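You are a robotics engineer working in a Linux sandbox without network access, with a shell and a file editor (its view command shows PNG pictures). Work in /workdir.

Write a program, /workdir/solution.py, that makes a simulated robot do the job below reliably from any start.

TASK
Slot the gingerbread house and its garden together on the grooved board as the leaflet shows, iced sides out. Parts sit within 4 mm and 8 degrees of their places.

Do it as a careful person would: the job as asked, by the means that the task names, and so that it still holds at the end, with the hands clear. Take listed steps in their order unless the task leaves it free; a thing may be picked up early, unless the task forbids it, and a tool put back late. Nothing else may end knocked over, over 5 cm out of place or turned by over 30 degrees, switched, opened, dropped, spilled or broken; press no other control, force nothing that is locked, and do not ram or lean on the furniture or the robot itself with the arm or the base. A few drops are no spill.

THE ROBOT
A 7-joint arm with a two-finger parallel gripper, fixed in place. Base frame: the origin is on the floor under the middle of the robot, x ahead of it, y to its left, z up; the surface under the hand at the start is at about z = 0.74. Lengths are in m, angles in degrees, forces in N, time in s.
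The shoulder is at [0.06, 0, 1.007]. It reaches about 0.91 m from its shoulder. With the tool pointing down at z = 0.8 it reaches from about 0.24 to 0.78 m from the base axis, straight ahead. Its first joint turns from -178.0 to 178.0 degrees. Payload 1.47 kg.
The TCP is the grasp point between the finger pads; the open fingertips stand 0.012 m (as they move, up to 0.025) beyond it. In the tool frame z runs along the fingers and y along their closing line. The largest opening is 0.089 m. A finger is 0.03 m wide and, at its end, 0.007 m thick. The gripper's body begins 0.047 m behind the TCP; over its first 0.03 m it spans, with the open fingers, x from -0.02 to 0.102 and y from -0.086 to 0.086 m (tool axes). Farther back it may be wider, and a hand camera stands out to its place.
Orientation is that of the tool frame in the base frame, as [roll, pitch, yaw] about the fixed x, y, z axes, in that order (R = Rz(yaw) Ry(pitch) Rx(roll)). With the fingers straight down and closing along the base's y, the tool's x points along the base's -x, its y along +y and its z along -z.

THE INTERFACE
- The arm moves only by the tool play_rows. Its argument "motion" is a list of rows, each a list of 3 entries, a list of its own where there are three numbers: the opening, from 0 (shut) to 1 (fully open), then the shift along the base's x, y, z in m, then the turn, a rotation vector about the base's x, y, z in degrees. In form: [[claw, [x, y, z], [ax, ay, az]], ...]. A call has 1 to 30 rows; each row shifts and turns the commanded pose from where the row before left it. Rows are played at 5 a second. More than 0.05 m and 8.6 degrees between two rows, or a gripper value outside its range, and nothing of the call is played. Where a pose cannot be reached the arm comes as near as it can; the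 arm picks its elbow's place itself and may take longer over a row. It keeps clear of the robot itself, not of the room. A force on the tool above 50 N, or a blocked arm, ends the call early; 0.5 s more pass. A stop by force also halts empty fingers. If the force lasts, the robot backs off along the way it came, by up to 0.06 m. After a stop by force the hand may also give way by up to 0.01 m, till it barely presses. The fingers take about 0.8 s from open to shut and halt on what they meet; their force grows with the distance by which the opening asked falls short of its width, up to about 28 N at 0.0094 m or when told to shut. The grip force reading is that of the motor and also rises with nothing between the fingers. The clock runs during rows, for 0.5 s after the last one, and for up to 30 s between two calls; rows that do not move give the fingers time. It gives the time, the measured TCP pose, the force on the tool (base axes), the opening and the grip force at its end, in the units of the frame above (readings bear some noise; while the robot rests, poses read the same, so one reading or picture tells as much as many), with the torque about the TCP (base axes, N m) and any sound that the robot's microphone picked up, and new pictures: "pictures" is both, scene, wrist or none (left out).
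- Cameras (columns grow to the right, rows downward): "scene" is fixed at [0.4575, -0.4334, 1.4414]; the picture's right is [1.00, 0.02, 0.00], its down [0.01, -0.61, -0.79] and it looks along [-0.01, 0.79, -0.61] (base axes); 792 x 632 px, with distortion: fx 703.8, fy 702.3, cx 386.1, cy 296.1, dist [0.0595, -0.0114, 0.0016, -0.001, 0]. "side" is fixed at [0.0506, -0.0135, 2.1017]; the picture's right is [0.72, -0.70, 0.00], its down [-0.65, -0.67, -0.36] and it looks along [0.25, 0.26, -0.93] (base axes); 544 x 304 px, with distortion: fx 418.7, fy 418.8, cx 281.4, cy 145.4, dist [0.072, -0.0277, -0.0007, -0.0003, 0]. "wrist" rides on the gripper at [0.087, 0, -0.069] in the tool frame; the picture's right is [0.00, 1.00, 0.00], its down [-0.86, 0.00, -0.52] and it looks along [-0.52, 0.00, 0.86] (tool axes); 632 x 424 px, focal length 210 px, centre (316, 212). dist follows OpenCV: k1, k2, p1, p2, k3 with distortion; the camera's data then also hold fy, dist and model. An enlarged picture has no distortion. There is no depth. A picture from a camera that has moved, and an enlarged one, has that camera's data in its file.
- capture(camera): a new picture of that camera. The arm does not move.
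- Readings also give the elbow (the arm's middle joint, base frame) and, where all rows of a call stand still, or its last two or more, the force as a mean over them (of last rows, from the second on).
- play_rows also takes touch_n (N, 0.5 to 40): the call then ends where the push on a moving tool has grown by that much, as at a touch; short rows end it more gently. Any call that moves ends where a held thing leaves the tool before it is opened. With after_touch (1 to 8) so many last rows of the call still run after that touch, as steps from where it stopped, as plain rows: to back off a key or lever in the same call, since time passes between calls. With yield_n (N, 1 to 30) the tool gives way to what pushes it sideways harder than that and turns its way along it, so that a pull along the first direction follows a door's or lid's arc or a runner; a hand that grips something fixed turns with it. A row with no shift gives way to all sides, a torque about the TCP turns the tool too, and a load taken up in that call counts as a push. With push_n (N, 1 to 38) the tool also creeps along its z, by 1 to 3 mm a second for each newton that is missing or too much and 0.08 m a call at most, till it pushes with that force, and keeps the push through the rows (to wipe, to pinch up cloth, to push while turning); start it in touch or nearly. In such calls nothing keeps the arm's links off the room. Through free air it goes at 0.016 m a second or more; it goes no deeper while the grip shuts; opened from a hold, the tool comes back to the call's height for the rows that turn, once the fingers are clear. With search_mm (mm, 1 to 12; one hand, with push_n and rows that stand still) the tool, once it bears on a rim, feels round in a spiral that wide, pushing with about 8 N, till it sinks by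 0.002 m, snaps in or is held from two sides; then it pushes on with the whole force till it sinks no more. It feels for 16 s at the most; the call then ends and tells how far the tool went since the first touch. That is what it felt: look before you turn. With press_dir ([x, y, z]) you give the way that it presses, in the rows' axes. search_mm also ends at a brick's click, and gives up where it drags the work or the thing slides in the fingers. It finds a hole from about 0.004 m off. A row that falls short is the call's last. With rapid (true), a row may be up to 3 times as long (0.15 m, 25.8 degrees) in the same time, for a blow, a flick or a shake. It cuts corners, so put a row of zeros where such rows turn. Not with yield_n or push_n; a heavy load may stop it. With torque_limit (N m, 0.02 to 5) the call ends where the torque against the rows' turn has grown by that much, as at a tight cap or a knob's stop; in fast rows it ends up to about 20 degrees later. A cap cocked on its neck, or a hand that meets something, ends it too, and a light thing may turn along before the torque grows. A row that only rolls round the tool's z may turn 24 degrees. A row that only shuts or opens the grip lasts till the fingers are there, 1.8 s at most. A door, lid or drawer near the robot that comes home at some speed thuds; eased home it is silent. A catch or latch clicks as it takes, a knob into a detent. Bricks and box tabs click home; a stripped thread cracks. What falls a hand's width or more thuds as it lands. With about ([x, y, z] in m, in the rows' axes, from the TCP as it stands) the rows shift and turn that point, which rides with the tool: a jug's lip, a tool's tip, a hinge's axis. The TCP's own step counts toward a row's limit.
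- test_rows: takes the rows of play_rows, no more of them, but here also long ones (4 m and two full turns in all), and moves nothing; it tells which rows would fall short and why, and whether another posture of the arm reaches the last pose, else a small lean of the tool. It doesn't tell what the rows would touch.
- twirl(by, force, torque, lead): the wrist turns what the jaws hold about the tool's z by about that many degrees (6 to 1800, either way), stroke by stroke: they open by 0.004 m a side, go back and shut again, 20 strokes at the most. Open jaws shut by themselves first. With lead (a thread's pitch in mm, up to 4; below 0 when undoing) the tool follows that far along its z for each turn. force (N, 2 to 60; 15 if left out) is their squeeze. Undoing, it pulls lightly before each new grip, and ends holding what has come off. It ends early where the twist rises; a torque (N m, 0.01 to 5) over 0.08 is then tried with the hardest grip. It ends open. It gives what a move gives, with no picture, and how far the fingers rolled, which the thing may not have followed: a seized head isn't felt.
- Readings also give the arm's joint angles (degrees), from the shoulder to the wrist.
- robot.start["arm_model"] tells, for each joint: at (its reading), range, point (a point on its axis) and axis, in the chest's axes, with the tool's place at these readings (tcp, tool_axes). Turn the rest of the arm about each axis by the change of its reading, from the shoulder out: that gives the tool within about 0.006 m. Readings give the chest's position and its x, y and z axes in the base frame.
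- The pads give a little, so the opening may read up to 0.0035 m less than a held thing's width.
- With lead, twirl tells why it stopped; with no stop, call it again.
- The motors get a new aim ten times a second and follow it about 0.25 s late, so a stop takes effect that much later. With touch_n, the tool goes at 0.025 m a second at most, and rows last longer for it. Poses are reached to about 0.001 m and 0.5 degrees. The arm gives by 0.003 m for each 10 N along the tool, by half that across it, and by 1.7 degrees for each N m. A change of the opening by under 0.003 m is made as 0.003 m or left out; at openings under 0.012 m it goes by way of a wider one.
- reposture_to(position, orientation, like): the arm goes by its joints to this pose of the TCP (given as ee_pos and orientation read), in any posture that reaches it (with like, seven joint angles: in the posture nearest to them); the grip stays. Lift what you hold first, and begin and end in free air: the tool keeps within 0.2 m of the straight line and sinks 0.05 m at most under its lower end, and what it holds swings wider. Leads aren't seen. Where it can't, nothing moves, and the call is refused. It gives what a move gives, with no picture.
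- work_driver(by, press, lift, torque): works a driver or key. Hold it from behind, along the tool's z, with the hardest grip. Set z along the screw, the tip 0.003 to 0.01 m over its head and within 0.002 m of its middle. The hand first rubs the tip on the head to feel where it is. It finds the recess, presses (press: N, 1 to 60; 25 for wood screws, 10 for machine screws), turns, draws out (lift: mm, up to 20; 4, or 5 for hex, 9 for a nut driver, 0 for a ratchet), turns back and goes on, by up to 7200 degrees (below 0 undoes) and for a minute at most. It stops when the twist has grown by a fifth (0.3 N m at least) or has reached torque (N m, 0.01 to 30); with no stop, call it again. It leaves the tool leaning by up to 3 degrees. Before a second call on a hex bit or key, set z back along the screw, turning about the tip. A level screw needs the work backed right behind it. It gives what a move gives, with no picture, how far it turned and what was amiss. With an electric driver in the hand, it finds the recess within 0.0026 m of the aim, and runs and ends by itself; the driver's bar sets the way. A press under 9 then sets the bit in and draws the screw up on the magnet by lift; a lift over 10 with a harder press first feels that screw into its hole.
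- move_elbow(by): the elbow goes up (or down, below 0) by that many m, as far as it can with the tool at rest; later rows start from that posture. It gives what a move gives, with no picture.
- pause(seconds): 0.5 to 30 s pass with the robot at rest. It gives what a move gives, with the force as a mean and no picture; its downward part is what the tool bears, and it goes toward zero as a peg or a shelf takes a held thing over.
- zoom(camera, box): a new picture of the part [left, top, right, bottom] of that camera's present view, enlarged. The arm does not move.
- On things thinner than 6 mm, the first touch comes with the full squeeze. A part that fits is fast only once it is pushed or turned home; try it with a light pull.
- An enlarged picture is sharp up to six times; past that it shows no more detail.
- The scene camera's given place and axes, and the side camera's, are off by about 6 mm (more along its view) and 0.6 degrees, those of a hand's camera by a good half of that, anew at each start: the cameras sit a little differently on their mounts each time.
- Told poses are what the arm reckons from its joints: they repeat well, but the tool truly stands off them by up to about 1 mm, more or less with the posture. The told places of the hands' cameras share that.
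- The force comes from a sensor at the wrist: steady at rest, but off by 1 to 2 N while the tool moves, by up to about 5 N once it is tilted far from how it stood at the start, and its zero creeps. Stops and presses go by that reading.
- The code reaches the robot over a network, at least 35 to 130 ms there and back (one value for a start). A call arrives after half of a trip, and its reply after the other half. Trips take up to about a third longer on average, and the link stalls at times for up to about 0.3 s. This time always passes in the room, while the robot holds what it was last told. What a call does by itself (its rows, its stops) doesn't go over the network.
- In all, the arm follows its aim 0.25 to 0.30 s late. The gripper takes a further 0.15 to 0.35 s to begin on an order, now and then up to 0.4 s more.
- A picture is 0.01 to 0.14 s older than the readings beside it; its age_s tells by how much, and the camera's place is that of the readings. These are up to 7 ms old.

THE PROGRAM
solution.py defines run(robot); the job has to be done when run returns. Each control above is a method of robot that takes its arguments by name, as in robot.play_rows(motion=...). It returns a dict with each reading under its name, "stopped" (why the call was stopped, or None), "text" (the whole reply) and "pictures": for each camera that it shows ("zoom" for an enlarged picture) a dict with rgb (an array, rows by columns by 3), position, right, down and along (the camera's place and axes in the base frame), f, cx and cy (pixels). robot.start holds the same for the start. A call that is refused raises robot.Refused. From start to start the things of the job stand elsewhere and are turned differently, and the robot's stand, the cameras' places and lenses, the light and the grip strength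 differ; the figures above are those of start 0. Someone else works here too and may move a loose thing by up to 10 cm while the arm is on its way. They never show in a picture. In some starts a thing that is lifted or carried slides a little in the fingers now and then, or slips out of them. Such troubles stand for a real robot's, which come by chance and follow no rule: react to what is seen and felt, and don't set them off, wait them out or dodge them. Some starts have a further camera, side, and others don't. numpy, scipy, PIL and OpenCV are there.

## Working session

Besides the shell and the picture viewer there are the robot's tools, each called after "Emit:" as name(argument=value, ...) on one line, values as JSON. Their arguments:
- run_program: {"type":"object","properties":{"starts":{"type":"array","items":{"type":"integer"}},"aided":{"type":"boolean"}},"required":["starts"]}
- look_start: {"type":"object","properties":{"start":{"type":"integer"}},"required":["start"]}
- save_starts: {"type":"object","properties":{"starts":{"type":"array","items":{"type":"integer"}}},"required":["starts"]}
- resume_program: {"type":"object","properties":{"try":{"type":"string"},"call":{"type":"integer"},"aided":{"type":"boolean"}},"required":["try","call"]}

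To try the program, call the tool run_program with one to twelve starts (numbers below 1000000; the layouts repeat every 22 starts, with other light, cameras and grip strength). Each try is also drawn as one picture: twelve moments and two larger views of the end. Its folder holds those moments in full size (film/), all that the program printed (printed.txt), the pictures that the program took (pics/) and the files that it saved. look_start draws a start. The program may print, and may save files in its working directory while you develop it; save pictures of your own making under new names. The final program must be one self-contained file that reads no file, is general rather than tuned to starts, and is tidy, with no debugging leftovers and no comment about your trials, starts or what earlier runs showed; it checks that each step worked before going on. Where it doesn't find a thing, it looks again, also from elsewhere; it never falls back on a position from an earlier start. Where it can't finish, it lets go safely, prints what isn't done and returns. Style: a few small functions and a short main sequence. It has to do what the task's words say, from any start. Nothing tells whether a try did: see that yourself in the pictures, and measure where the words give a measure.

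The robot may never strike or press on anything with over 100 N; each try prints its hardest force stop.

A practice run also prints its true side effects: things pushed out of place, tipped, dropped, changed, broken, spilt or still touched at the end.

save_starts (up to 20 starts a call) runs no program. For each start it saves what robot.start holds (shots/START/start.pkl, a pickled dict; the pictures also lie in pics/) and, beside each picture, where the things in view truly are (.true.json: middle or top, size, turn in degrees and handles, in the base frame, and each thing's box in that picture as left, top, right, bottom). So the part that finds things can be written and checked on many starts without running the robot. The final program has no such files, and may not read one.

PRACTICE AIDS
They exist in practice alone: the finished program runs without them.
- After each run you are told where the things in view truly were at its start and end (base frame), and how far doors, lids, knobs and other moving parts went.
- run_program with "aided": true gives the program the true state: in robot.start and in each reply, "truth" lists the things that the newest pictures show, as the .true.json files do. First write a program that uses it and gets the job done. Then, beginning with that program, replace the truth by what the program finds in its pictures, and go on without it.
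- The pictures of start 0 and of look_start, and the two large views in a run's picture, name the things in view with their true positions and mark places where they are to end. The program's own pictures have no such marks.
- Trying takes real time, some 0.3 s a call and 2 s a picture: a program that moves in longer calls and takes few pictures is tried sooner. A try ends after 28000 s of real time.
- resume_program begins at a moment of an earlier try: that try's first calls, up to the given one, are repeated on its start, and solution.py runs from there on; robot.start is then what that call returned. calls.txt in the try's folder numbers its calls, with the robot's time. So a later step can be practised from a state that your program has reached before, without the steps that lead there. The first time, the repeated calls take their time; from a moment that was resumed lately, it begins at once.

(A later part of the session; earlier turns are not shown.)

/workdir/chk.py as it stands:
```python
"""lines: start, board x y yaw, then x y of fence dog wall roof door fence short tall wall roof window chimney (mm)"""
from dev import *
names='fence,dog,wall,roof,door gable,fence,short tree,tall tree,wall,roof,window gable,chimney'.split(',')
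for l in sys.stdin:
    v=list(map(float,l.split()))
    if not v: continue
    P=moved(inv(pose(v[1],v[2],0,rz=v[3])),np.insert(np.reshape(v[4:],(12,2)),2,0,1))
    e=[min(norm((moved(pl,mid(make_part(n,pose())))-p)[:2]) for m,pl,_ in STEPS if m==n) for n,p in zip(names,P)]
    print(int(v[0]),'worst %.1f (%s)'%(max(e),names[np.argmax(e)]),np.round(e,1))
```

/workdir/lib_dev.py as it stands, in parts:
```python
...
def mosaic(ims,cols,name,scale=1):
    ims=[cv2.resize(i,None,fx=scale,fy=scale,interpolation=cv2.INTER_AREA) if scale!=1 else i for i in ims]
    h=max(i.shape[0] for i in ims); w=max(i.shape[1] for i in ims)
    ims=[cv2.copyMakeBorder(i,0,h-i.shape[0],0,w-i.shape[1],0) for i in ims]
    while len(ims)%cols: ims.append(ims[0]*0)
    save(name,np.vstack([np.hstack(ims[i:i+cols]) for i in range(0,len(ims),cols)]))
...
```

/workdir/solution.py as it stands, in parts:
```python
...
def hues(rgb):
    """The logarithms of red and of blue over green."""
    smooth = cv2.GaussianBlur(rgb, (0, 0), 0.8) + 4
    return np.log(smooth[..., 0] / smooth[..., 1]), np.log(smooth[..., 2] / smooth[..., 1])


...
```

Emit:
run_program(starts=[39,40,42,43,63,77,78,79,80,81])

```text
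start 39: the program ran to its end; ended at 644 s after 280 calls; force stops 0; side effects: none; picture: runs/064_start39/film.png
truly, at the start (base frame, m): grooved board middle [0.467, 0.265, 0.749], turned -53.0 degrees; gingerbread fence middle [0.203, 0.356, 0.767], turned -44.0 degrees; gingerbread dog middle [0.243, 0.396, 0.778], turned -44.0 degrees; gingerbread wall middle [0.281, 0.437, 0.787], turned -44.0 degrees; gingerbread roof middle [0.32, 0.477, 0.79], turned -44.0 degrees; gingerbread door gable middle [0.359, 0.518, 0.815], turned -44.0 degrees; gingerbread fence middle [0.612, -0.035, 0.767], turned -37.0 degrees; gingerbread short tree middle [0.644, 0.007, 0.781], turned -37.0 degrees; gingerbread tall tree middle [0.677, 0.049, 0.797], turned -37.0 degrees; gingerbread wall middle [0.709, 0.091, 0.787], turned -37.0 degrees; gingerbread roof middle [0.741, 0.133, 0.79], turned -37.0 degrees; gingerbread window gable middle [0.773, 0.175, 0.815], turned -37.0 degrees; gingerbread chimney middle [0.274, 0.601, 0.762], turned -58.0 degrees; cooling rack middle [0.693, 0.07, 0.75], turned -37.0 degrees
truly, at the end (base frame, m): grooved board middle [0.467, 0.265, 0.749], turned -53.0 degrees; gingerbread fence middle [0.339, 0.301, 0.769], turned 127.0 degrees; gingerbread dog middle [0.488, 0.154, 0.78], turned -53.0 degrees; gingerbread wall middle [0.434, 0.349, 0.789], turned -142.0 degrees; gingerbread roof middle [0.44, 0.344, 0.855], turned -143.0 degrees; gingerbread door gable middle [0.426, 0.29, 0.817], turned -53.0 degrees; gingerbread fence middle [0.413, 0.204, 0.769], turned -53.0 degrees; gingerbread short tree middle [0.562, 0.214, 0.783], turned -53.0 degrees; gingerbread tall tree middle [0.562, 0.215, 0.799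], turned 37.0 degrees; gingerbread wall middle [0.486, 0.283, 0.789], turned 37.0 degrees; gingerbread roof middle [0.481, 0.288, 0.855], turned 37.0 degrees; gingerbread window gable middle [0.493, 0.341, 0.817], turned 128.0 degrees; gingerbread chimney middle [0.481, 0.332, 0.902], turned -53.0 degrees; cooling rack middle [0.281, 0.437, 0.75], turned -44.0 degrees

start 40: the program ran to its end; ended at 660 s after 284 calls; force stops 0; side effects: none; picture: runs/064_start40/film.png
truly, at the start (base frame, m): grooved board middle [0.486, 0.339, 0.749], turned -134.0 degrees; gingerbread fence middle [0.165, 0.483, 0.767], turned -39.0 degrees; gingerbread dog middle [0.202, 0.526, 0.778], turned -39.0 degrees; gingerbread wall middle [0.237, 0.57, 0.787], turned -39.0 degrees; gingerbread roof middle [0.272, 0.614, 0.79], turned -39.0 degrees; gingerbread door gable middle [0.308, 0.657, 0.815], turned -39.0 degrees; gingerbread fence middle [0.595, 0.059, 0.767], turned -54.0 degrees; gingerbread short tree middle [0.638, 0.091, 0.781], turned -54.0 degrees; gingerbread tall tree middle [0.681, 0.122, 0.797], turned -54.0 degrees; gingerbread wall middle [0.724, 0.153, 0.787], turned -54.0 degrees; gingerbread roof middle [0.766, 0.185, 0.79], turned -54.0 degrees; gingerbread window gable middle [0.809, 0.216, 0.815], turned -54.0 degrees; gingerbread chimney middle [0.323, 0.489, 0.762], turned -59.0 degrees; cooling rack middle [0.702, 0.138, 0.75], turned -54.0 degrees
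truly, at the end (base frame, m): grooved board middle [0.486, 0.339, 0.749], turned -134.0 degrees; gingerbread fence middle [0.5, 0.47, 0.769], turned 46.0 degrees; gingerbread dog middle [0.381, 0.301, 0.78], turned -134.0 degrees; gingerbread wall middle [0.564, 0.385, 0.789], turned 136.0 degrees; gingerbread roof middle [0.558, 0.38, 0.855], turned 136.0 degrees; gingerbread door gable middle [0.504, 0.384, 0.817], turned -134.0 degrees; gingerbread fence middle [0.418, 0.384, 0.769], turned -133.0 degrees; gingerbread short tree middle [0.451, 0.237, 0.783], turned -134.0 degrees; gingerbread tall tree middle [0.452, 0.237, 0.799], turned -44.0 degrees; gingerbread wall middle [0.506, 0.325, 0.789], turned -44.0 degrees; gingerbread roof middle [0.512, 0.33, 0.855], turned -44.0 degrees; gingerbread window gable middle [0.565, 0.326, 0.817], turned 46.0 degrees; gingerbread chimney middle [0.553, 0.338, 0.901], turned 46.0 degrees

start 42: the program ran to its end; ended at 651 s after 280 calls; force stops 0; side effects: none; picture: runs/064_start42/film.png
truly, at the start (base frame, m): grooved board middle [0.452, 0.187, 0.749], turned -53.0 degrees; gingerbread fence middle [0.19, 0.396, 0.767], turned -56.0 degrees; gingerbread dog middle [0.237, 0.427, 0.778], turned -56.0 degrees; gingerbread wall middle [0.283, 0.459, 0.787], turned -56.0 degrees; gingerbread roof middle [0.329, 0.491, 0.79], turned -56.0 degrees; gingerbread door gable middle [0.376, 0.522, 0.815], turned -56.0 degrees; gingerbread fence middle [0.606, -0.056, 0.767], turned -59.0 degrees; gingerbread short tree middle [0.652, -0.028, 0.781], turned -59.0 degrees; gingerbread tall tree middle [0.697, -0.001, 0.797], turned -59.0 degrees; gingerbread wall middle [0.742, 0.027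, 0.787], turned -59.0 degrees; gingerbread roof middle [0.787, 0.054, 0.79], turned -59.0 degrees; gingerbread window gable middle [0.833, 0.082, 0.815], turned -59.0 degrees; gingerbread chimney middle [0.213, 0.586, 0.762], turned 91.0 degrees; cooling rack middle [0.719, 0.013, 0.75], turned -59.0 degrees
truly, at the end (base frame, m): grooved board middle [0.452, 0.187, 0.749], turned -53.0 degrees; gingerbread fence middle [0.325, 0.223, 0.769], turned 127.0 degrees; gingerbread dog middle [0.474, 0.076, 0.78], turned -53.0 degrees; gingerbread wall middle [0.42, 0.272, 0.789], turned -143.0 degrees; gingerbread roof middle [0.425, 0.266, 0.855], turned -143.0 degrees; gingerbread door gable middle [0.411, 0.213, 0.817], turned -53.0 degrees; gingerbread fence middle [0.398, 0.127, 0.769], turned 127.0 degrees; gingerbread short tree middle [0.548, 0.136, 0.783], turned -53.0 degrees; gingerbread tall tree middle [0.548, 0.138, 0.799], turned -143.0 degrees; gingerbread wall middle [0.471, 0.205, 0.789], turned 37.0 degrees; gingerbread roof middle [0.466, 0.212, 0.855], turned 37.0 degrees; gingerbread window gable middle [0.478, 0.264, 0.817], turned 127.0 degrees; gingerbread chimney middle [0.465, 0.254, 0.902], turned -53.0 degrees; cooling rack middle [0.283, 0.459, 0.75], turned -56.0 degrees

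start 43: the program ran to its end; ended at 683 s after 281 calls; force stops 0; side effects: none; picture: runs/064_start43/film.png
truly, at the start (base frame, m): grooved board middle [0.517, 0.249, 0.749], turned 143.0 degrees; gingerbread fence middle [0.271, 0.384, 0.767], turned -32.0 degrees; gingerbread dog middle [0.301, 0.432, 0.778], turned -32.0 degrees; gingerbread wall middle [0.33, 0.48, 0.787], turned -32.0 degrees; gingerbread roof middle [0.36, 0.527, 0.79], turned -32.0 degrees; gingerbread door gable middle [0.39, 0.575, 0.815], turned -32.0 degrees; gingerbread fence middle [0.661, -0.029, 0.767], turned -48.0 degrees; gingerbread short tree middle [0.7, 0.007, 0.781], turned -48.0 degrees; gingerbread tall tree middle [0.739, 0.042, 0.797], turned -48.0 degrees; gingerbread wall middle [0.779, 0.078, 0.787], turned -48.0 degrees; gingerbread roof middle [0.818, 0.114, 0.79], turned -48.0 degrees; gingerbread window gable middle [0.857, 0.149, 0.815], turned -48.0 degrees; gingerbread chimney middle [0.603, 0.387, 0.762], turned 44.0 degrees; cooling rack middle [0.33, 0.48, 0.75], turned -32.0 degrees
truly, at the end (base frame, m): grooved board middle [0.517, 0.249, 0.749], turned 143.0 degrees; gingerbread fence middle [0.65, 0.25, 0.769], turned 143.0 degrees; gingerbread dog middle [0.467, 0.351, 0.78], turned 144.0 degrees; gingerbread wall middle [0.572, 0.177, 0.789], turned 53.0 degrees; gingerbread roof middle [0.566, 0.182, 0.855], turned 53.0 degrees; gingerbread door gable middle [0.564, 0.236, 0.817], turned 143.0 degrees; gingerbread fence middle [0.552, 0.323, 0.769], turned 144.0 degrees; gingerbread short tree middle [0.413, 0.273, 0.783], turned -37.0 degrees; gingerbread tall tree middle [0.413, 0.274, 0.799], turned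 -127.0 degrees; gingerbread wall middle [0.506, 0.229, 0.789], turned -127.0 degrees; gingerbread roof middle [0.512, 0.224, 0.855], turned -127.0 degrees; gingerbread window gable middle [0.513, 0.169, 0.817], turned -37.0 degrees; gingerbread chimney middle [0.524, 0.182, 0.901], turned -37.0 degrees; cooling rack middle [0.33, 0.48, 0.75], turned -32.0 degrees

start 63: the program ran to its end; ended at 741 s after 328 calls; force stops 0; side effects: none; picture: runs/064_start63/film.png
truly, at the start (base frame, m): grooved board middle [0.455, -0.104, 0.749], turned 167.0 degrees; gingerbread fence middle [0.368, 0.29, 0.767], turned -97.0 degrees; gingerbread dog middle [0.424, 0.283, 0.778], turned -97.0 degrees; gingerbread wall middle [0.48, 0.277, 0.787], turned -97.0 degrees; gingerbread roof middle [0.536, 0.271, 0.79], turned -97.0 degrees; gingerbread door gable middle [0.592, 0.264, 0.815], turned -97.0 degrees; gingerbread fence middle [0.332, -0.362, 0.767], turned -87.0 degrees; gingerbread short tree middle [0.385, -0.36, 0.781], turned -87.0 degrees; gingerbread tall tree middle [0.438, -0.357, 0.797], turned -87.0 degrees; gingerbread wall middle [0.491, -0.354, 0.787], turned -87.0 degrees; gingerbread roof middle [0.544, -0.351, 0.79], turned -87.0 degrees; gingerbread window gable middle [0.597, -0.349, 0.815], turned -87.0 degrees; gingerbread chimney middle [0.479, 0.453, 0.762], turned 163.0 degrees; cooling rack middle [0.48, 0.277, 0.75], turned -97.0 degrees; leaflet middle [0.794, 0.043, 0.873], turned -82.0 degrees
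truly, at the end (base frame, m): grooved board middle [0.455, -0.104, 0.749], turned 167.0 degrees; gingerbread fence middle [0.575, -0.051, 0.769], turned 167.0 degrees; gingerbread dog middle [0.37, -0.032, 0.78], turned 167.0 degrees; gingerbread wall middle [0.534, -0.148, 0.789], turned 76.0 degrees; gingerbread roof middle [0.527, -0.148, 0.855], turned 77.0 degrees; gingerbread door gable middle [0.504, -0.098, 0.817], turned 167.0 degrees; gingerbread fence middle [0.46, -0.024, 0.769], turned -14.0 degrees; gingerbread short tree middle [0.35, -0.126, 0.783], turned -13.0 degrees; gingerbread tall tree middle [0.349, -0.127, 0.799], turned -103.0 degrees; gingerbread wall middle [0.453, -0.13, 0.789], turned -103.0 degrees; gingerbread roof middle [0.461, -0.132, 0.855], turned -103.0 degrees; gingerbread window gable middle [0.484, -0.18, 0.817], turned -13.0 degrees; gingerbread chimney middle [0.488, -0.164, 0.901], turned -13.0 degrees; cooling rack middle [0.464, -0.356, 0.75], turned -87.0 degrees
Looking for the roof: it slipped out of the fingers.

start 77: the program ran to its end; ended at 640 s after 283 calls; force stops 0; side effects: none; picture: runs/064_start77/film.png
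truly, at the start (base frame, m): grooved board middle [0.48, -0.245, 0.749], turned -166.0 degrees; gingerbread fence middle [0.34, 0.035, 0.767], turned -95.0 degrees; gingerbread dog middle [0.396, 0.03, 0.778], turned -95.0 degrees; gingerbread wall middle [0.452, 0.026, 0.787], turned -95.0 degrees; gingerbread roof middle [0.508, 0.022, 0.79], turned -95.0 degrees; gingerbread door gable middle [0.564, 0.017, 0.815], turned -95.0 degrees; gingerbread fence middle [0.319, -0.507, 0.767], turned -89.0 degrees; gingerbread short tree middle [0.372, -0.506, 0.781], turned -89.0 degrees; gingerbread tall tree middle [0.425, -0.505, 0.797], turned -89.0 degrees; gingerbread wall middle [0.478, -0.504, 0.787], turned -89.0 degrees; gingerbread roof middle [0.531, -0.503, 0.79], turned -89.0 degrees; gingerbread window gable middle [0.584, -0.502, 0.815], turned -89.0 degrees; gingerbread chimney middle [0.46, 0.268, 0.762], turned 101.0 degrees; cooling rack middle [0.452, 0.026, 0.75], turned -95.0 degrees; leaflet middle [0.789, -0.222, 0.873], turned -85.0 degrees
truly, at the end (base frame, m): grooved board middle [0.48, -0.245, 0.749], turned -166.0 degrees; gingerbread fence middle [0.564, -0.143, 0.769], turned -166.0 degrees; gingerbread dog middle [0.369, -0.221, 0.78], turned -166.0 degrees; gingerbread wall middle [0.571, -0.248, 0.789], turned 103.0 degrees; gingerbread roof middle [0.564, -0.252, 0.855], turned 104.0 degrees; gingerbread door gable middle [0.52, -0.218, 0.817], turned -166.0 degrees; gingerbread fence middle [0.448, -0.171, 0.769], turned 13.0 degrees; gingerbread short tree middle [0.396, -0.312, 0.783], turned 13.0 degrees; gingerbread tall tree middle [0.397, -0.313, 0.799], turned -76.0 degrees; gingerbread wall middle [0.49, -0.27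, 0.789], turned -77.0 degrees; gingerbread roof middle [0.497, -0.268, 0.855], turned -76.0 degrees; gingerbread window gable middle [0.54, -0.3, 0.817], turned 14.0 degrees; gingerbread chimney middle [0.536, -0.284, 0.902], turned 14.0 degrees; cooling rack middle [0.452, 0.026, 0.75], turned -95.0 degrees; cooling rack middle [0.452, -0.505, 0.75], turned -89.0 degrees

start 78: the program ran to its end; ended at 675 s after 284 calls; force stops 0; side effects: none; picture: runs/064_start78/film.png
truly, at the start (base frame, m): grooved board middle [0.498, 0.261, 0.749], turned -17.0 degrees; gingerbread fence middle [0.19, 0.397, 0.767], turned -49.0 degrees; gingerbread dog middle [0.233, 0.433, 0.778], turned -49.0 degrees; gingerbread wall middle [0.275, 0.471, 0.787], turned -49.0 degrees; gingerbread roof middle [0.318, 0.508, 0.79], turned -49.0 degrees; gingerbread door gable middle [0.36, 0.545, 0.815], turned -49.0 degrees; gingerbread fence middle [0.652, -0.037, 0.767], turned -41.0 degrees; gingerbread short tree middle [0.687, 0.003, 0.781], turned -41.0 degrees; gingerbread tall tree middle [0.722, 0.043, 0.797], turned -41.0 degrees; gingerbread wall middle [0.757, 0.083, 0.787], turned -41.0 degrees; gingerbread roof middle [0.792, 0.123, 0.79], turned -41.0 degrees; gingerbread window gable middle [0.827, 0.163, 0.815], turned -41.0 degrees; gingerbread chimney middle [0.148, 0.479, 0.762], turned -135.0 degrees; cooling rack middle [0.275, 0.471, 0.75], turned -49.0 degrees
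truly, at the end (base frame, m): grooved board middle [0.498, 0.261, 0.749], turned -17.0 degrees; gingerbread fence middle [0.374, 0.217, 0.769], turned -17.0 degrees; gingerbread dog middle [0.581, 0.183, 0.78], turned -18.0 degrees; gingerbread wall middle [0.423, 0.311, 0.789], turned -107.0 degrees; gingerbread roof middle [0.431, 0.31, 0.855], turned -107.0 degrees; gingerbread door gable middle [0.45, 0.258, 0.817], turned -17.0 degrees; gingerbread fence middle [0.49, 0.18, 0.769], turned -18.0 degrees; gingerbread short tree middle [0.606, 0.275, 0.783], turned -17.0 degrees; gingerbread tall tree middle [0.606, 0.276, 0.799], turned 72.0 degrees; gingerbread wall middle [0.504, 0.287, 0.789], turned 72.0 degrees; gingerbread roof middle [0.496, 0.29, 0.855], turned 73.0 degrees; gingerbread window gable middle [0.476, 0.339, 0.817], turned 163.0 degrees; gingerbread chimney middle [0.471, 0.324, 0.902], turned -17.0 degrees; cooling rack middle [0.275, 0.471, 0.75], turned -49.0 degrees

start 79: the program ran to its end; ended at 996 s after 418 calls; force stops 0; side effects: none; picture: runs/064_start79/film.png
truly, at the start (base frame, m): grooved board middle [0.449, 0.23, 0.749], turned -41.0 degrees; gingerbread fence middle [0.18, 0.396, 0.767], turned -20.0 degrees; gingerbread dog middle [0.2, 0.448, 0.778], turned -20.0 degrees; gingerbread wall middle [0.218, 0.502, 0.787], turned -20.0 degrees; gingerbread roof middle [0.237, 0.555, 0.79], turned -20.0 degrees; gingerbread door gable middle [0.256, 0.607, 0.815], turned -20.0 degrees; gingerbread fence middle [0.599, -0.037, 0.767], turned -35.0 degrees; gingerbread short tree middle [0.629, 0.006, 0.781], turned -35.0 degrees; gingerbread tall tree middle [0.659, 0.05, 0.797],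 turned -35.0 degrees; gingerbread wall middle [0.689, 0.094, 0.787], turned -35.0 degrees; gingerbread roof middle [0.72, 0.137, 0.79], turned -35.0 degrees; gingerbread window gable middle [0.75, 0.181, 0.815], turned -35.0 degrees; gingerbread chimney middle [0.097, 0.6, 0.762], turned -100.0 degrees; cooling rack middle [0.218, 0.502, 0.75], turned -20.0 degrees
truly, at the end (base frame, m): grooved board middle [0.449, 0.23, 0.749], turned -41.0 degrees; gingerbread fence middle [0.317, 0.24, 0.769], turned 139.0 degrees; gingerbread dog middle [0.493, 0.125, 0.78], turned -41.0 degrees; gingerbread wall middle [0.401, 0.307, 0.789], turned -131.0 degrees; gingerbread roof middle [0.407, 0.302, 0.855], turned -131.0 degrees; gingerbread door gable middle [0.404, 0.247, 0.817], turned -41.0 degrees; gingerbread fence middle [0.409, 0.159, 0.769], turned -41.0 degrees; gingerbread short tree middle [0.554, 0.199, 0.783], turned -41.0 degrees; gingerbread tall tree middle [0.554, 0.2, 0.799], turned 49.0 degrees; gingerbread wall middle [0.464, 0.251, 0.789], turned 49.0 degrees; gingerbread roof middle [0.458, 0.258, 0.855], turned 49.0 degrees; gingerbread window gable middle [0.46, 0.311, 0.817], turned 139.0 degrees; gingerbread chimney middle [0.448, 0.298, 0.901], turned 139.0 degrees; cooling rack middle [0.674, 0.072, 0.75], turned -35.0 degrees; cooling rack middle [0.218, 0.502, 0.75], turned -20.0 degrees
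Looking for the fence: it slipped out of the fingers.

start 80: the program ran to its end; ended at 672 s after 299 calls; force stops 0; side effects: none; picture: runs/064_start80/film.png
truly, at the start (base frame, m): grooved board middle [0.49, 0.241, 0.749], turned -81.0 degrees; gingerbread fence middle [0.264, 0.377, 0.767], turned -26.0 degrees; gingerbread dog middle [0.289, 0.428, 0.778], turned -26.0 degrees; gingerbread wall middle [0.313, 0.479, 0.787], turned -26.0 degrees; gingerbread roof middle [0.337, 0.529, 0.79], turned -26.0 degrees; gingerbread door gable middle [0.361, 0.58, 0.815], turned -26.0 degrees; gingerbread fence middle [0.604, -0.101, 0.767], turned -38.0 degrees; gingerbread short tree middle [0.637, -0.059, 0.781], turned -38.0 degrees; gingerbread tall tree middle [0.67, -0.018, 0.797], turned -38.0 degrees; gingerbread wall middle [0.703, 0.024, 0.787], turned -38.0 degrees; gingerbread roof middle [0.736, 0.065, 0.79], turned -38.0 degrees; gingerbread window gable middle [0.769, 0.107, 0.815], turned -38.0 degrees; gingerbread chimney middle [0.168, 0.614, 0.762], turned 20.0 degrees; cooling rack middle [0.687, 0.003, 0.75], turned -38.0 degrees; cooling rack middle [0.313, 0.479, 0.75], turned -26.0 degrees
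truly, at the end (base frame, m): grooved board middle [0.49, 0.241, 0.749], turned -81.0 degrees; gingerbread fence middle [0.395, 0.333, 0.769], turned 100.0 degrees; gingerbread dog middle [0.457, 0.133, 0.78], turned -80.0 degrees; gingerbread wall middle [0.502, 0.331, 0.789], turned -171.0 degrees; gingerbread roof middle [0.503, 0.324, 0.855], turned -171.0 degrees; gingerbread door gable middle [0.466, 0.284, 0.817], turned -81.0 degrees; gingerbread fence middle [0.414, 0.212, 0.769], turned -80.0 degrees; gingerbread short tree middle [0.552, 0.151, 0.783], turned -81.0 degrees; gingerbread tall tree middle [0.552, 0.152, 0.799], turned 9.0 degrees; gingerbread wall middle [0.516, 0.248, 0.789], turned 9.0 degrees; gingerbread roof middle [0.515, 0.257, 0.855], turned 9.0 degrees; gingerbread window gable middle [0.55, 0.297, 0.817], turned 99.0 degrees; gingerbread chimney middle [0.533, 0.295, 0.901], turned -81.0 degrees; cooling rack middle [0.313, 0.479, 0.75], turned -26.0 degrees

start 81: the program ran to its end; ended at 685 s after 302 calls; force stops 0; side effects: none; picture: runs/064_start81/film.png
truly, at the start (base frame, m): grooved board middle [0.452, 0.417, 0.749], turned 48.0 degrees; gingerbread fence middle [0.13, 0.535, 0.767], turned -33.0 degrees; gingerbread dog middle [0.162, 0.582, 0.778], turned -33.0 degrees; gingerbread wall middle [0.192, 0.63, 0.787], turned -33.0 degrees; gingerbread roof middle [0.222, 0.677, 0.79], turned -33.0 degrees; gingerbread door gable middle [0.253, 0.724, 0.815], turned -33.0 degrees; gingerbread fence middle [0.552, 0.15, 0.767], turned -36.0 degrees; gingerbread short tree middle [0.583, 0.193, 0.781], turned -36.0 degrees; gingerbread tall tree middle [0.614, 0.236, 0.797], turned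 -36.0 degrees; gingerbread wall middle [0.645, 0.279, 0.787], turned -36.0 degrees; gingerbread roof middle [0.676, 0.322, 0.79], turned -36.0 degrees; gingerbread window gable middle [0.707, 0.365, 0.815], turned -36.0 degrees; gingerbread chimney middle [0.288, 0.457, 0.762], turned -51.0 degrees; cooling rack middle [0.629, 0.257, 0.75], turned -36.0 degrees
truly, at the end (base frame, m): grooved board middle [0.452, 0.417, 0.749], turned 48.0 degrees; gingerbread fence middle [0.522, 0.376, 0.769], turned 48.0 degrees; gingerbread dog middle [0.556, 0.459, 0.78], turned 48.0 degrees; gingerbread wall middle [0.376, 0.369, 0.789], turned -42.0 degrees; gingerbread roof middle [0.426, 0.426, 0.855], turned 138.0 degrees; gingerbread door gable middle [0.435, 0.373, 0.817], turned 48.0 degrees; gingerbread fence middle [0.442, 0.286, 0.769], turned 48.0 degrees; gingerbread short tree middle [0.484, 0.519, 0.783], turned 48.0 degrees; gingerbread tall tree middle [0.484, 0.52, 0.799], turned 138.0 degrees; gingerbread wall middle [0.431, 0.433, 0.789], turned 138.0 degrees; gingerbread roof middle [0.381, 0.375, 0.855], turned -42.0 degrees; gingerbread window gable middle [0.372, 0.429, 0.817], turned -132.0 degrees; gingerbread chimney middle [0.385, 0.417, 0.902], turned -132.0 degrees; cooling rack middle [0.629, 0.257, 0.75], turned -36.0 degrees
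```

```bash
cd /workdir && cp solution.py final_064.py && python3 chk.py <<'EOF'
39 467 265 -53 339 301 488 154 434 349 440 344 426 290 413 204 562 214 562 215 486 283 481 288 493 341 481 332
40 486 339 -134 500 470 381 301 564 385 558 380 504 384 418 384 451 237 452 237 506 325 512 330 565 326 553 338
42 452 187 -53 325 223 474 76 420 272 425 266 411 213 398 127 548 136 548 138 471 205 466 212 478 264 465 254
43 517 249 143 650 250 467 351 572 177 566 182 564 236 552 323 413 273 413 274 506 229 512 224 513 169 524 182
63 455 -104 167 575 -51 370 -32 534 -148 527 -148 504 -98 460 -24 350 -126 349 -127 453 -130 461 -132 484 -180 488 -164
77 480 -245 -166 564 -143 369 -221 571 -248 564 -252 520 -218 448 -171 396 -312 397 -313 490 -270 497 -268 540 -300 536 -284
78 498 261 -17 374 217 581 183 423 311 431 310 450 258 490 180 606 275 606 276 504 287 496 290 476 339 471 324
79 449 230 -41 317 240 493 125 401 307 407 302 404 247 409 159 554 199 554 200 464 251 458 258 460 311 448 298
80 490 241 -81 395 333 457 133 502 331 503 324 466 284 414 212 552 151 552 152 516 248 515 257 550 297 533 295
81 452 417 48 522 376 556 459 376 369 426 426 435 373 442 286 484 519 484 520 431 433 381 375 372 429 385 417
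EOF
python3 - <<'EOF'
from dev import *
ims=[]
for s in (39,40,42,43,63,77,78,79,80,81):
    im=cv2.imread(sorted(glob.glob(f'runs/064_start{s}/film/*.png'))[-1])[:,:,::-1]
    a=np.float32(im); r,b=hues(a); g=(-r-b>0.45)&(-r>0.15)&(a[...,1]<150)&(a[...,1]>40); g[:, :200]=0; g[:120]=0
    g=cv2.morphologyEx(np.uint8(g),cv2.MORPH_OPEN,np.ones((2,2)))
    y,x=np.median(np.argwhere(g),0).astype(int); x=np.clip(x,130,im.shape[1]-130); y=np.clip(y-30,130,im.shape[0]-130)
    c=cv2.resize(im[y-130:y+130,x-130:x+130],None,fx=1.5,fy=1.5,interpolation=cv2.INTER_CUBIC); cv2.putText(c,str(s),(5,25),0,0.8,(255,255,0),2); ims.append(c)
mosaic(ims,4,'v')
EOF
grep -n "open(\|pickle\|truth\|say(" solution.py | head; for s in 39 40 42 43 63 77 78 79 80 81; do cmp solution.py runs/064_start$s/solution.py; cat runs/064_start$s/printed.txt; done
```

```text
39 worst 1.5 (chimney) [1.  0.7 0.8 1.  0.8 1.2 0.2 1.2 1.  0.9 0.5 1.5]
40 worst 1.9 (dog) [1.4 1.9 0.9 1.7 1.3 0.2 0.7 1.7 1.2 0.7 1.3 1.4]
42 worst 2.4 (tall tree) [0.3 0.8 0.6 1.  0.4 0.9 1.1 2.4 1.  1.4 0.9 1. ]
43 worst 2.4 (wall) [1.  1.5 0.7 1.  1.  1.6 1.7 2.4 2.4 2.  0.7 1.2]
63 worst 3.2 (dog) [1.4 3.2 0.2 1.9 1.4 2.1 0.6 1.3 1.2 1.6 0.6 1.2]
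77 worst 2.2 (roof) [1.8 0.2 0.6 2.2 0.6 1.9 0.4 1.4 1.8 1.4 0.9 1.4]
78 worst 2.5 (chimney) [1.8 0.4 1.1 2.4 0.1 1.1 1.2 1.3 2.  2.2 1.6 2.5]
79 worst 2.2 (roof) [1.5 0.4 1.6 1.8 0.3 1.4 1.7 1.6 0.9 2.2 1.4 0.8]
80 worst 2.4 (roof) [0.9 0.7 0.9 1.2 1.2 1.8 2.2 2.3 1.8 2.4 1.4 1.9]
81 worst 1.6 (wall) [1.5 1.5 0.8 0.4 0.9 1.  0.9 0.1 1.6 0.5 0.6 0.3]
Looking for the roof: it slipped out of the fingers.
Looking for the fence: it slipped out of the fingers.
numpy/_core/fromnumeric.py:3860: RuntimeWarning: Mean of empty slice.
  return _methods._mean(a, axis=axis, dtype=dtype,
numpy/_core/_methods.py:136: RuntimeWarning: invalid value encountered in divide
  ret = um.true_divide(
<stdin>:7: RuntimeWarning: invalid value encountered in cast
<stdin>:7: RuntimeWarning: overflow encountered in scalar subtract
```

View /workdir/pics/v.png

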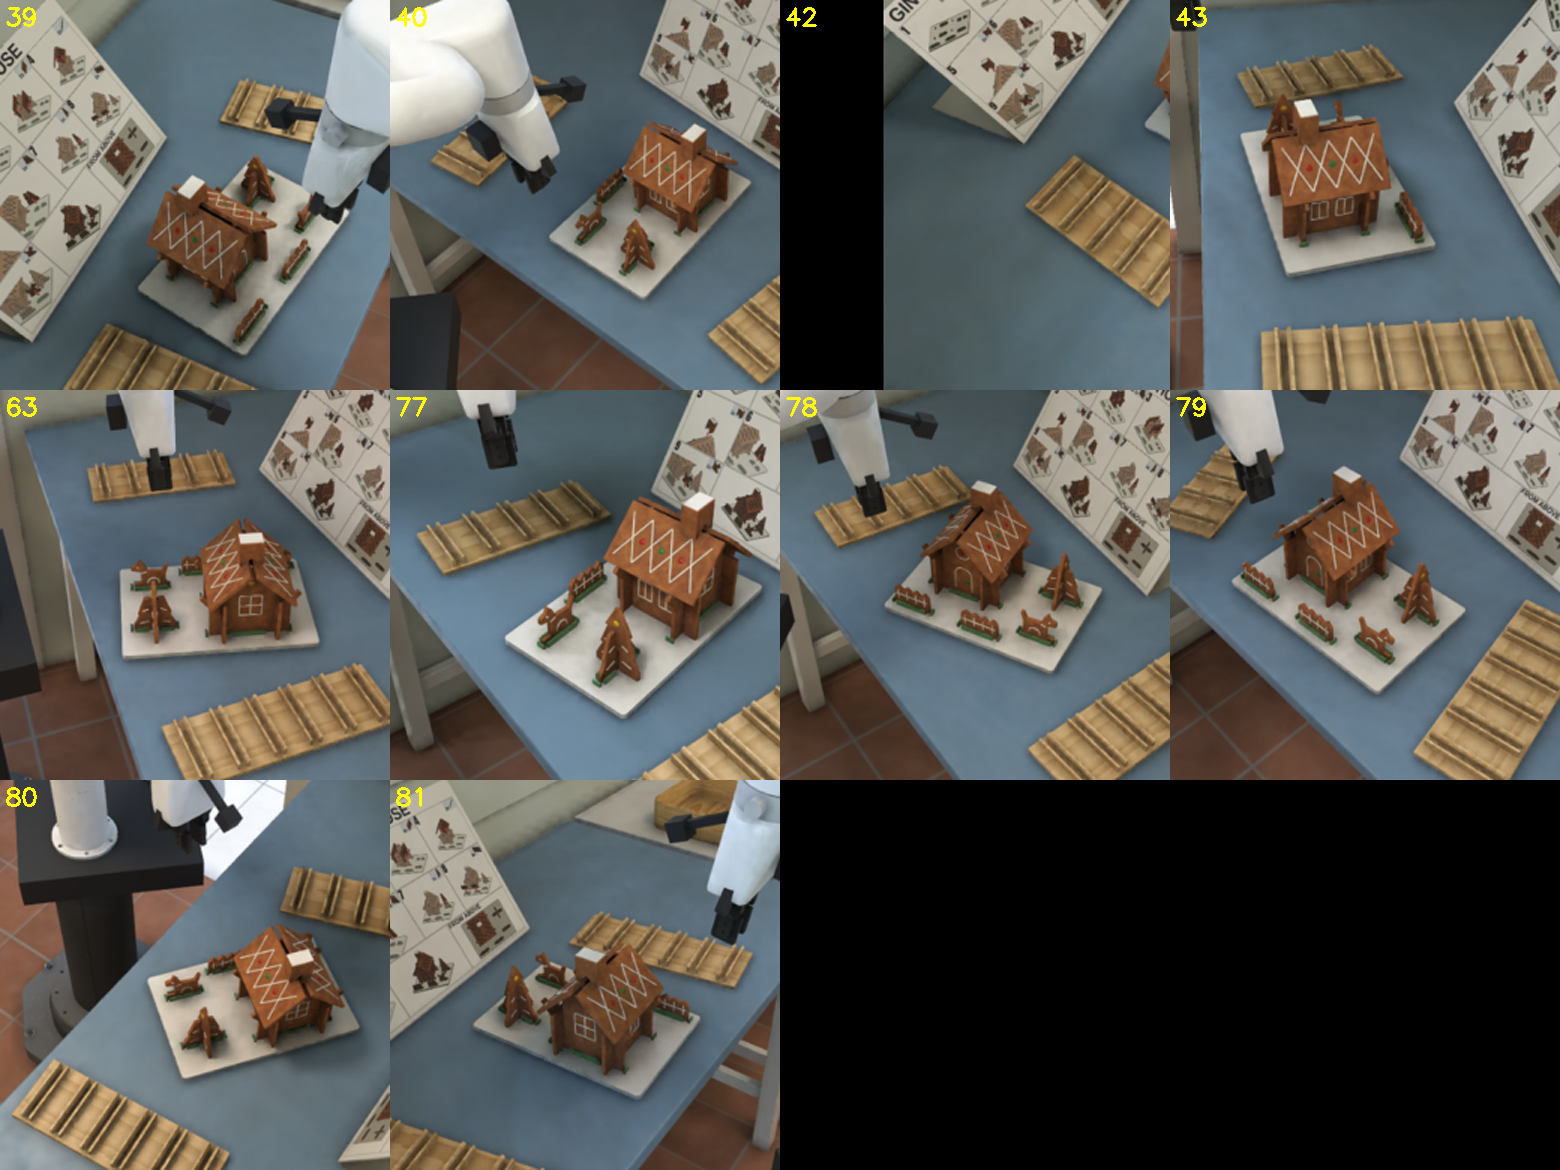

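View /workdir/runs/064_start42/film.png

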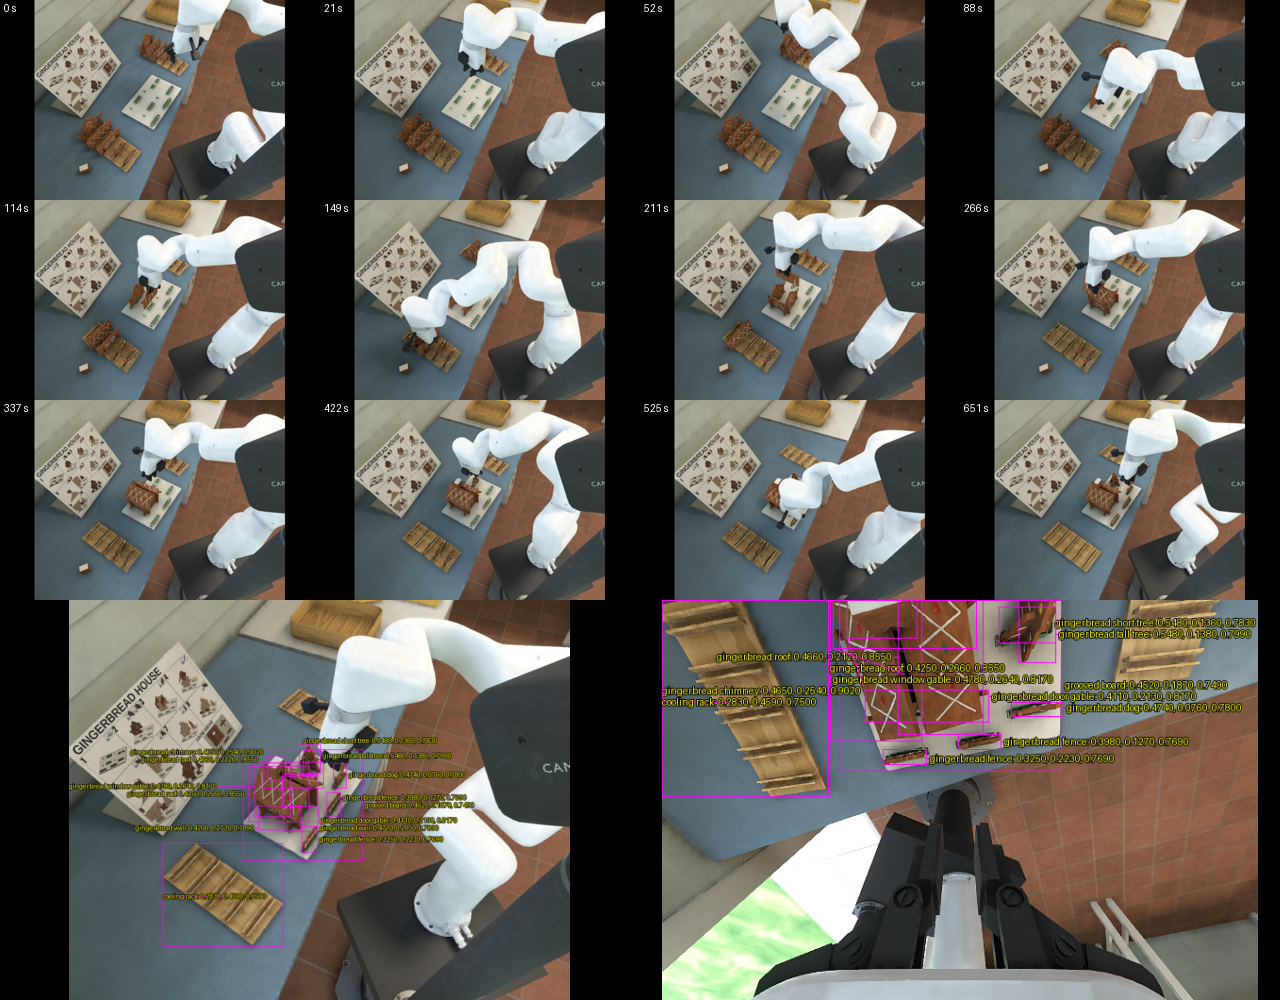

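```bash
cd /workdir && cmp solution.py final_064.py && cmp solution.py runs/064_start42/solution.py && echo "solution.py is the validated file"
```

```text
solution.py is the validated file
```

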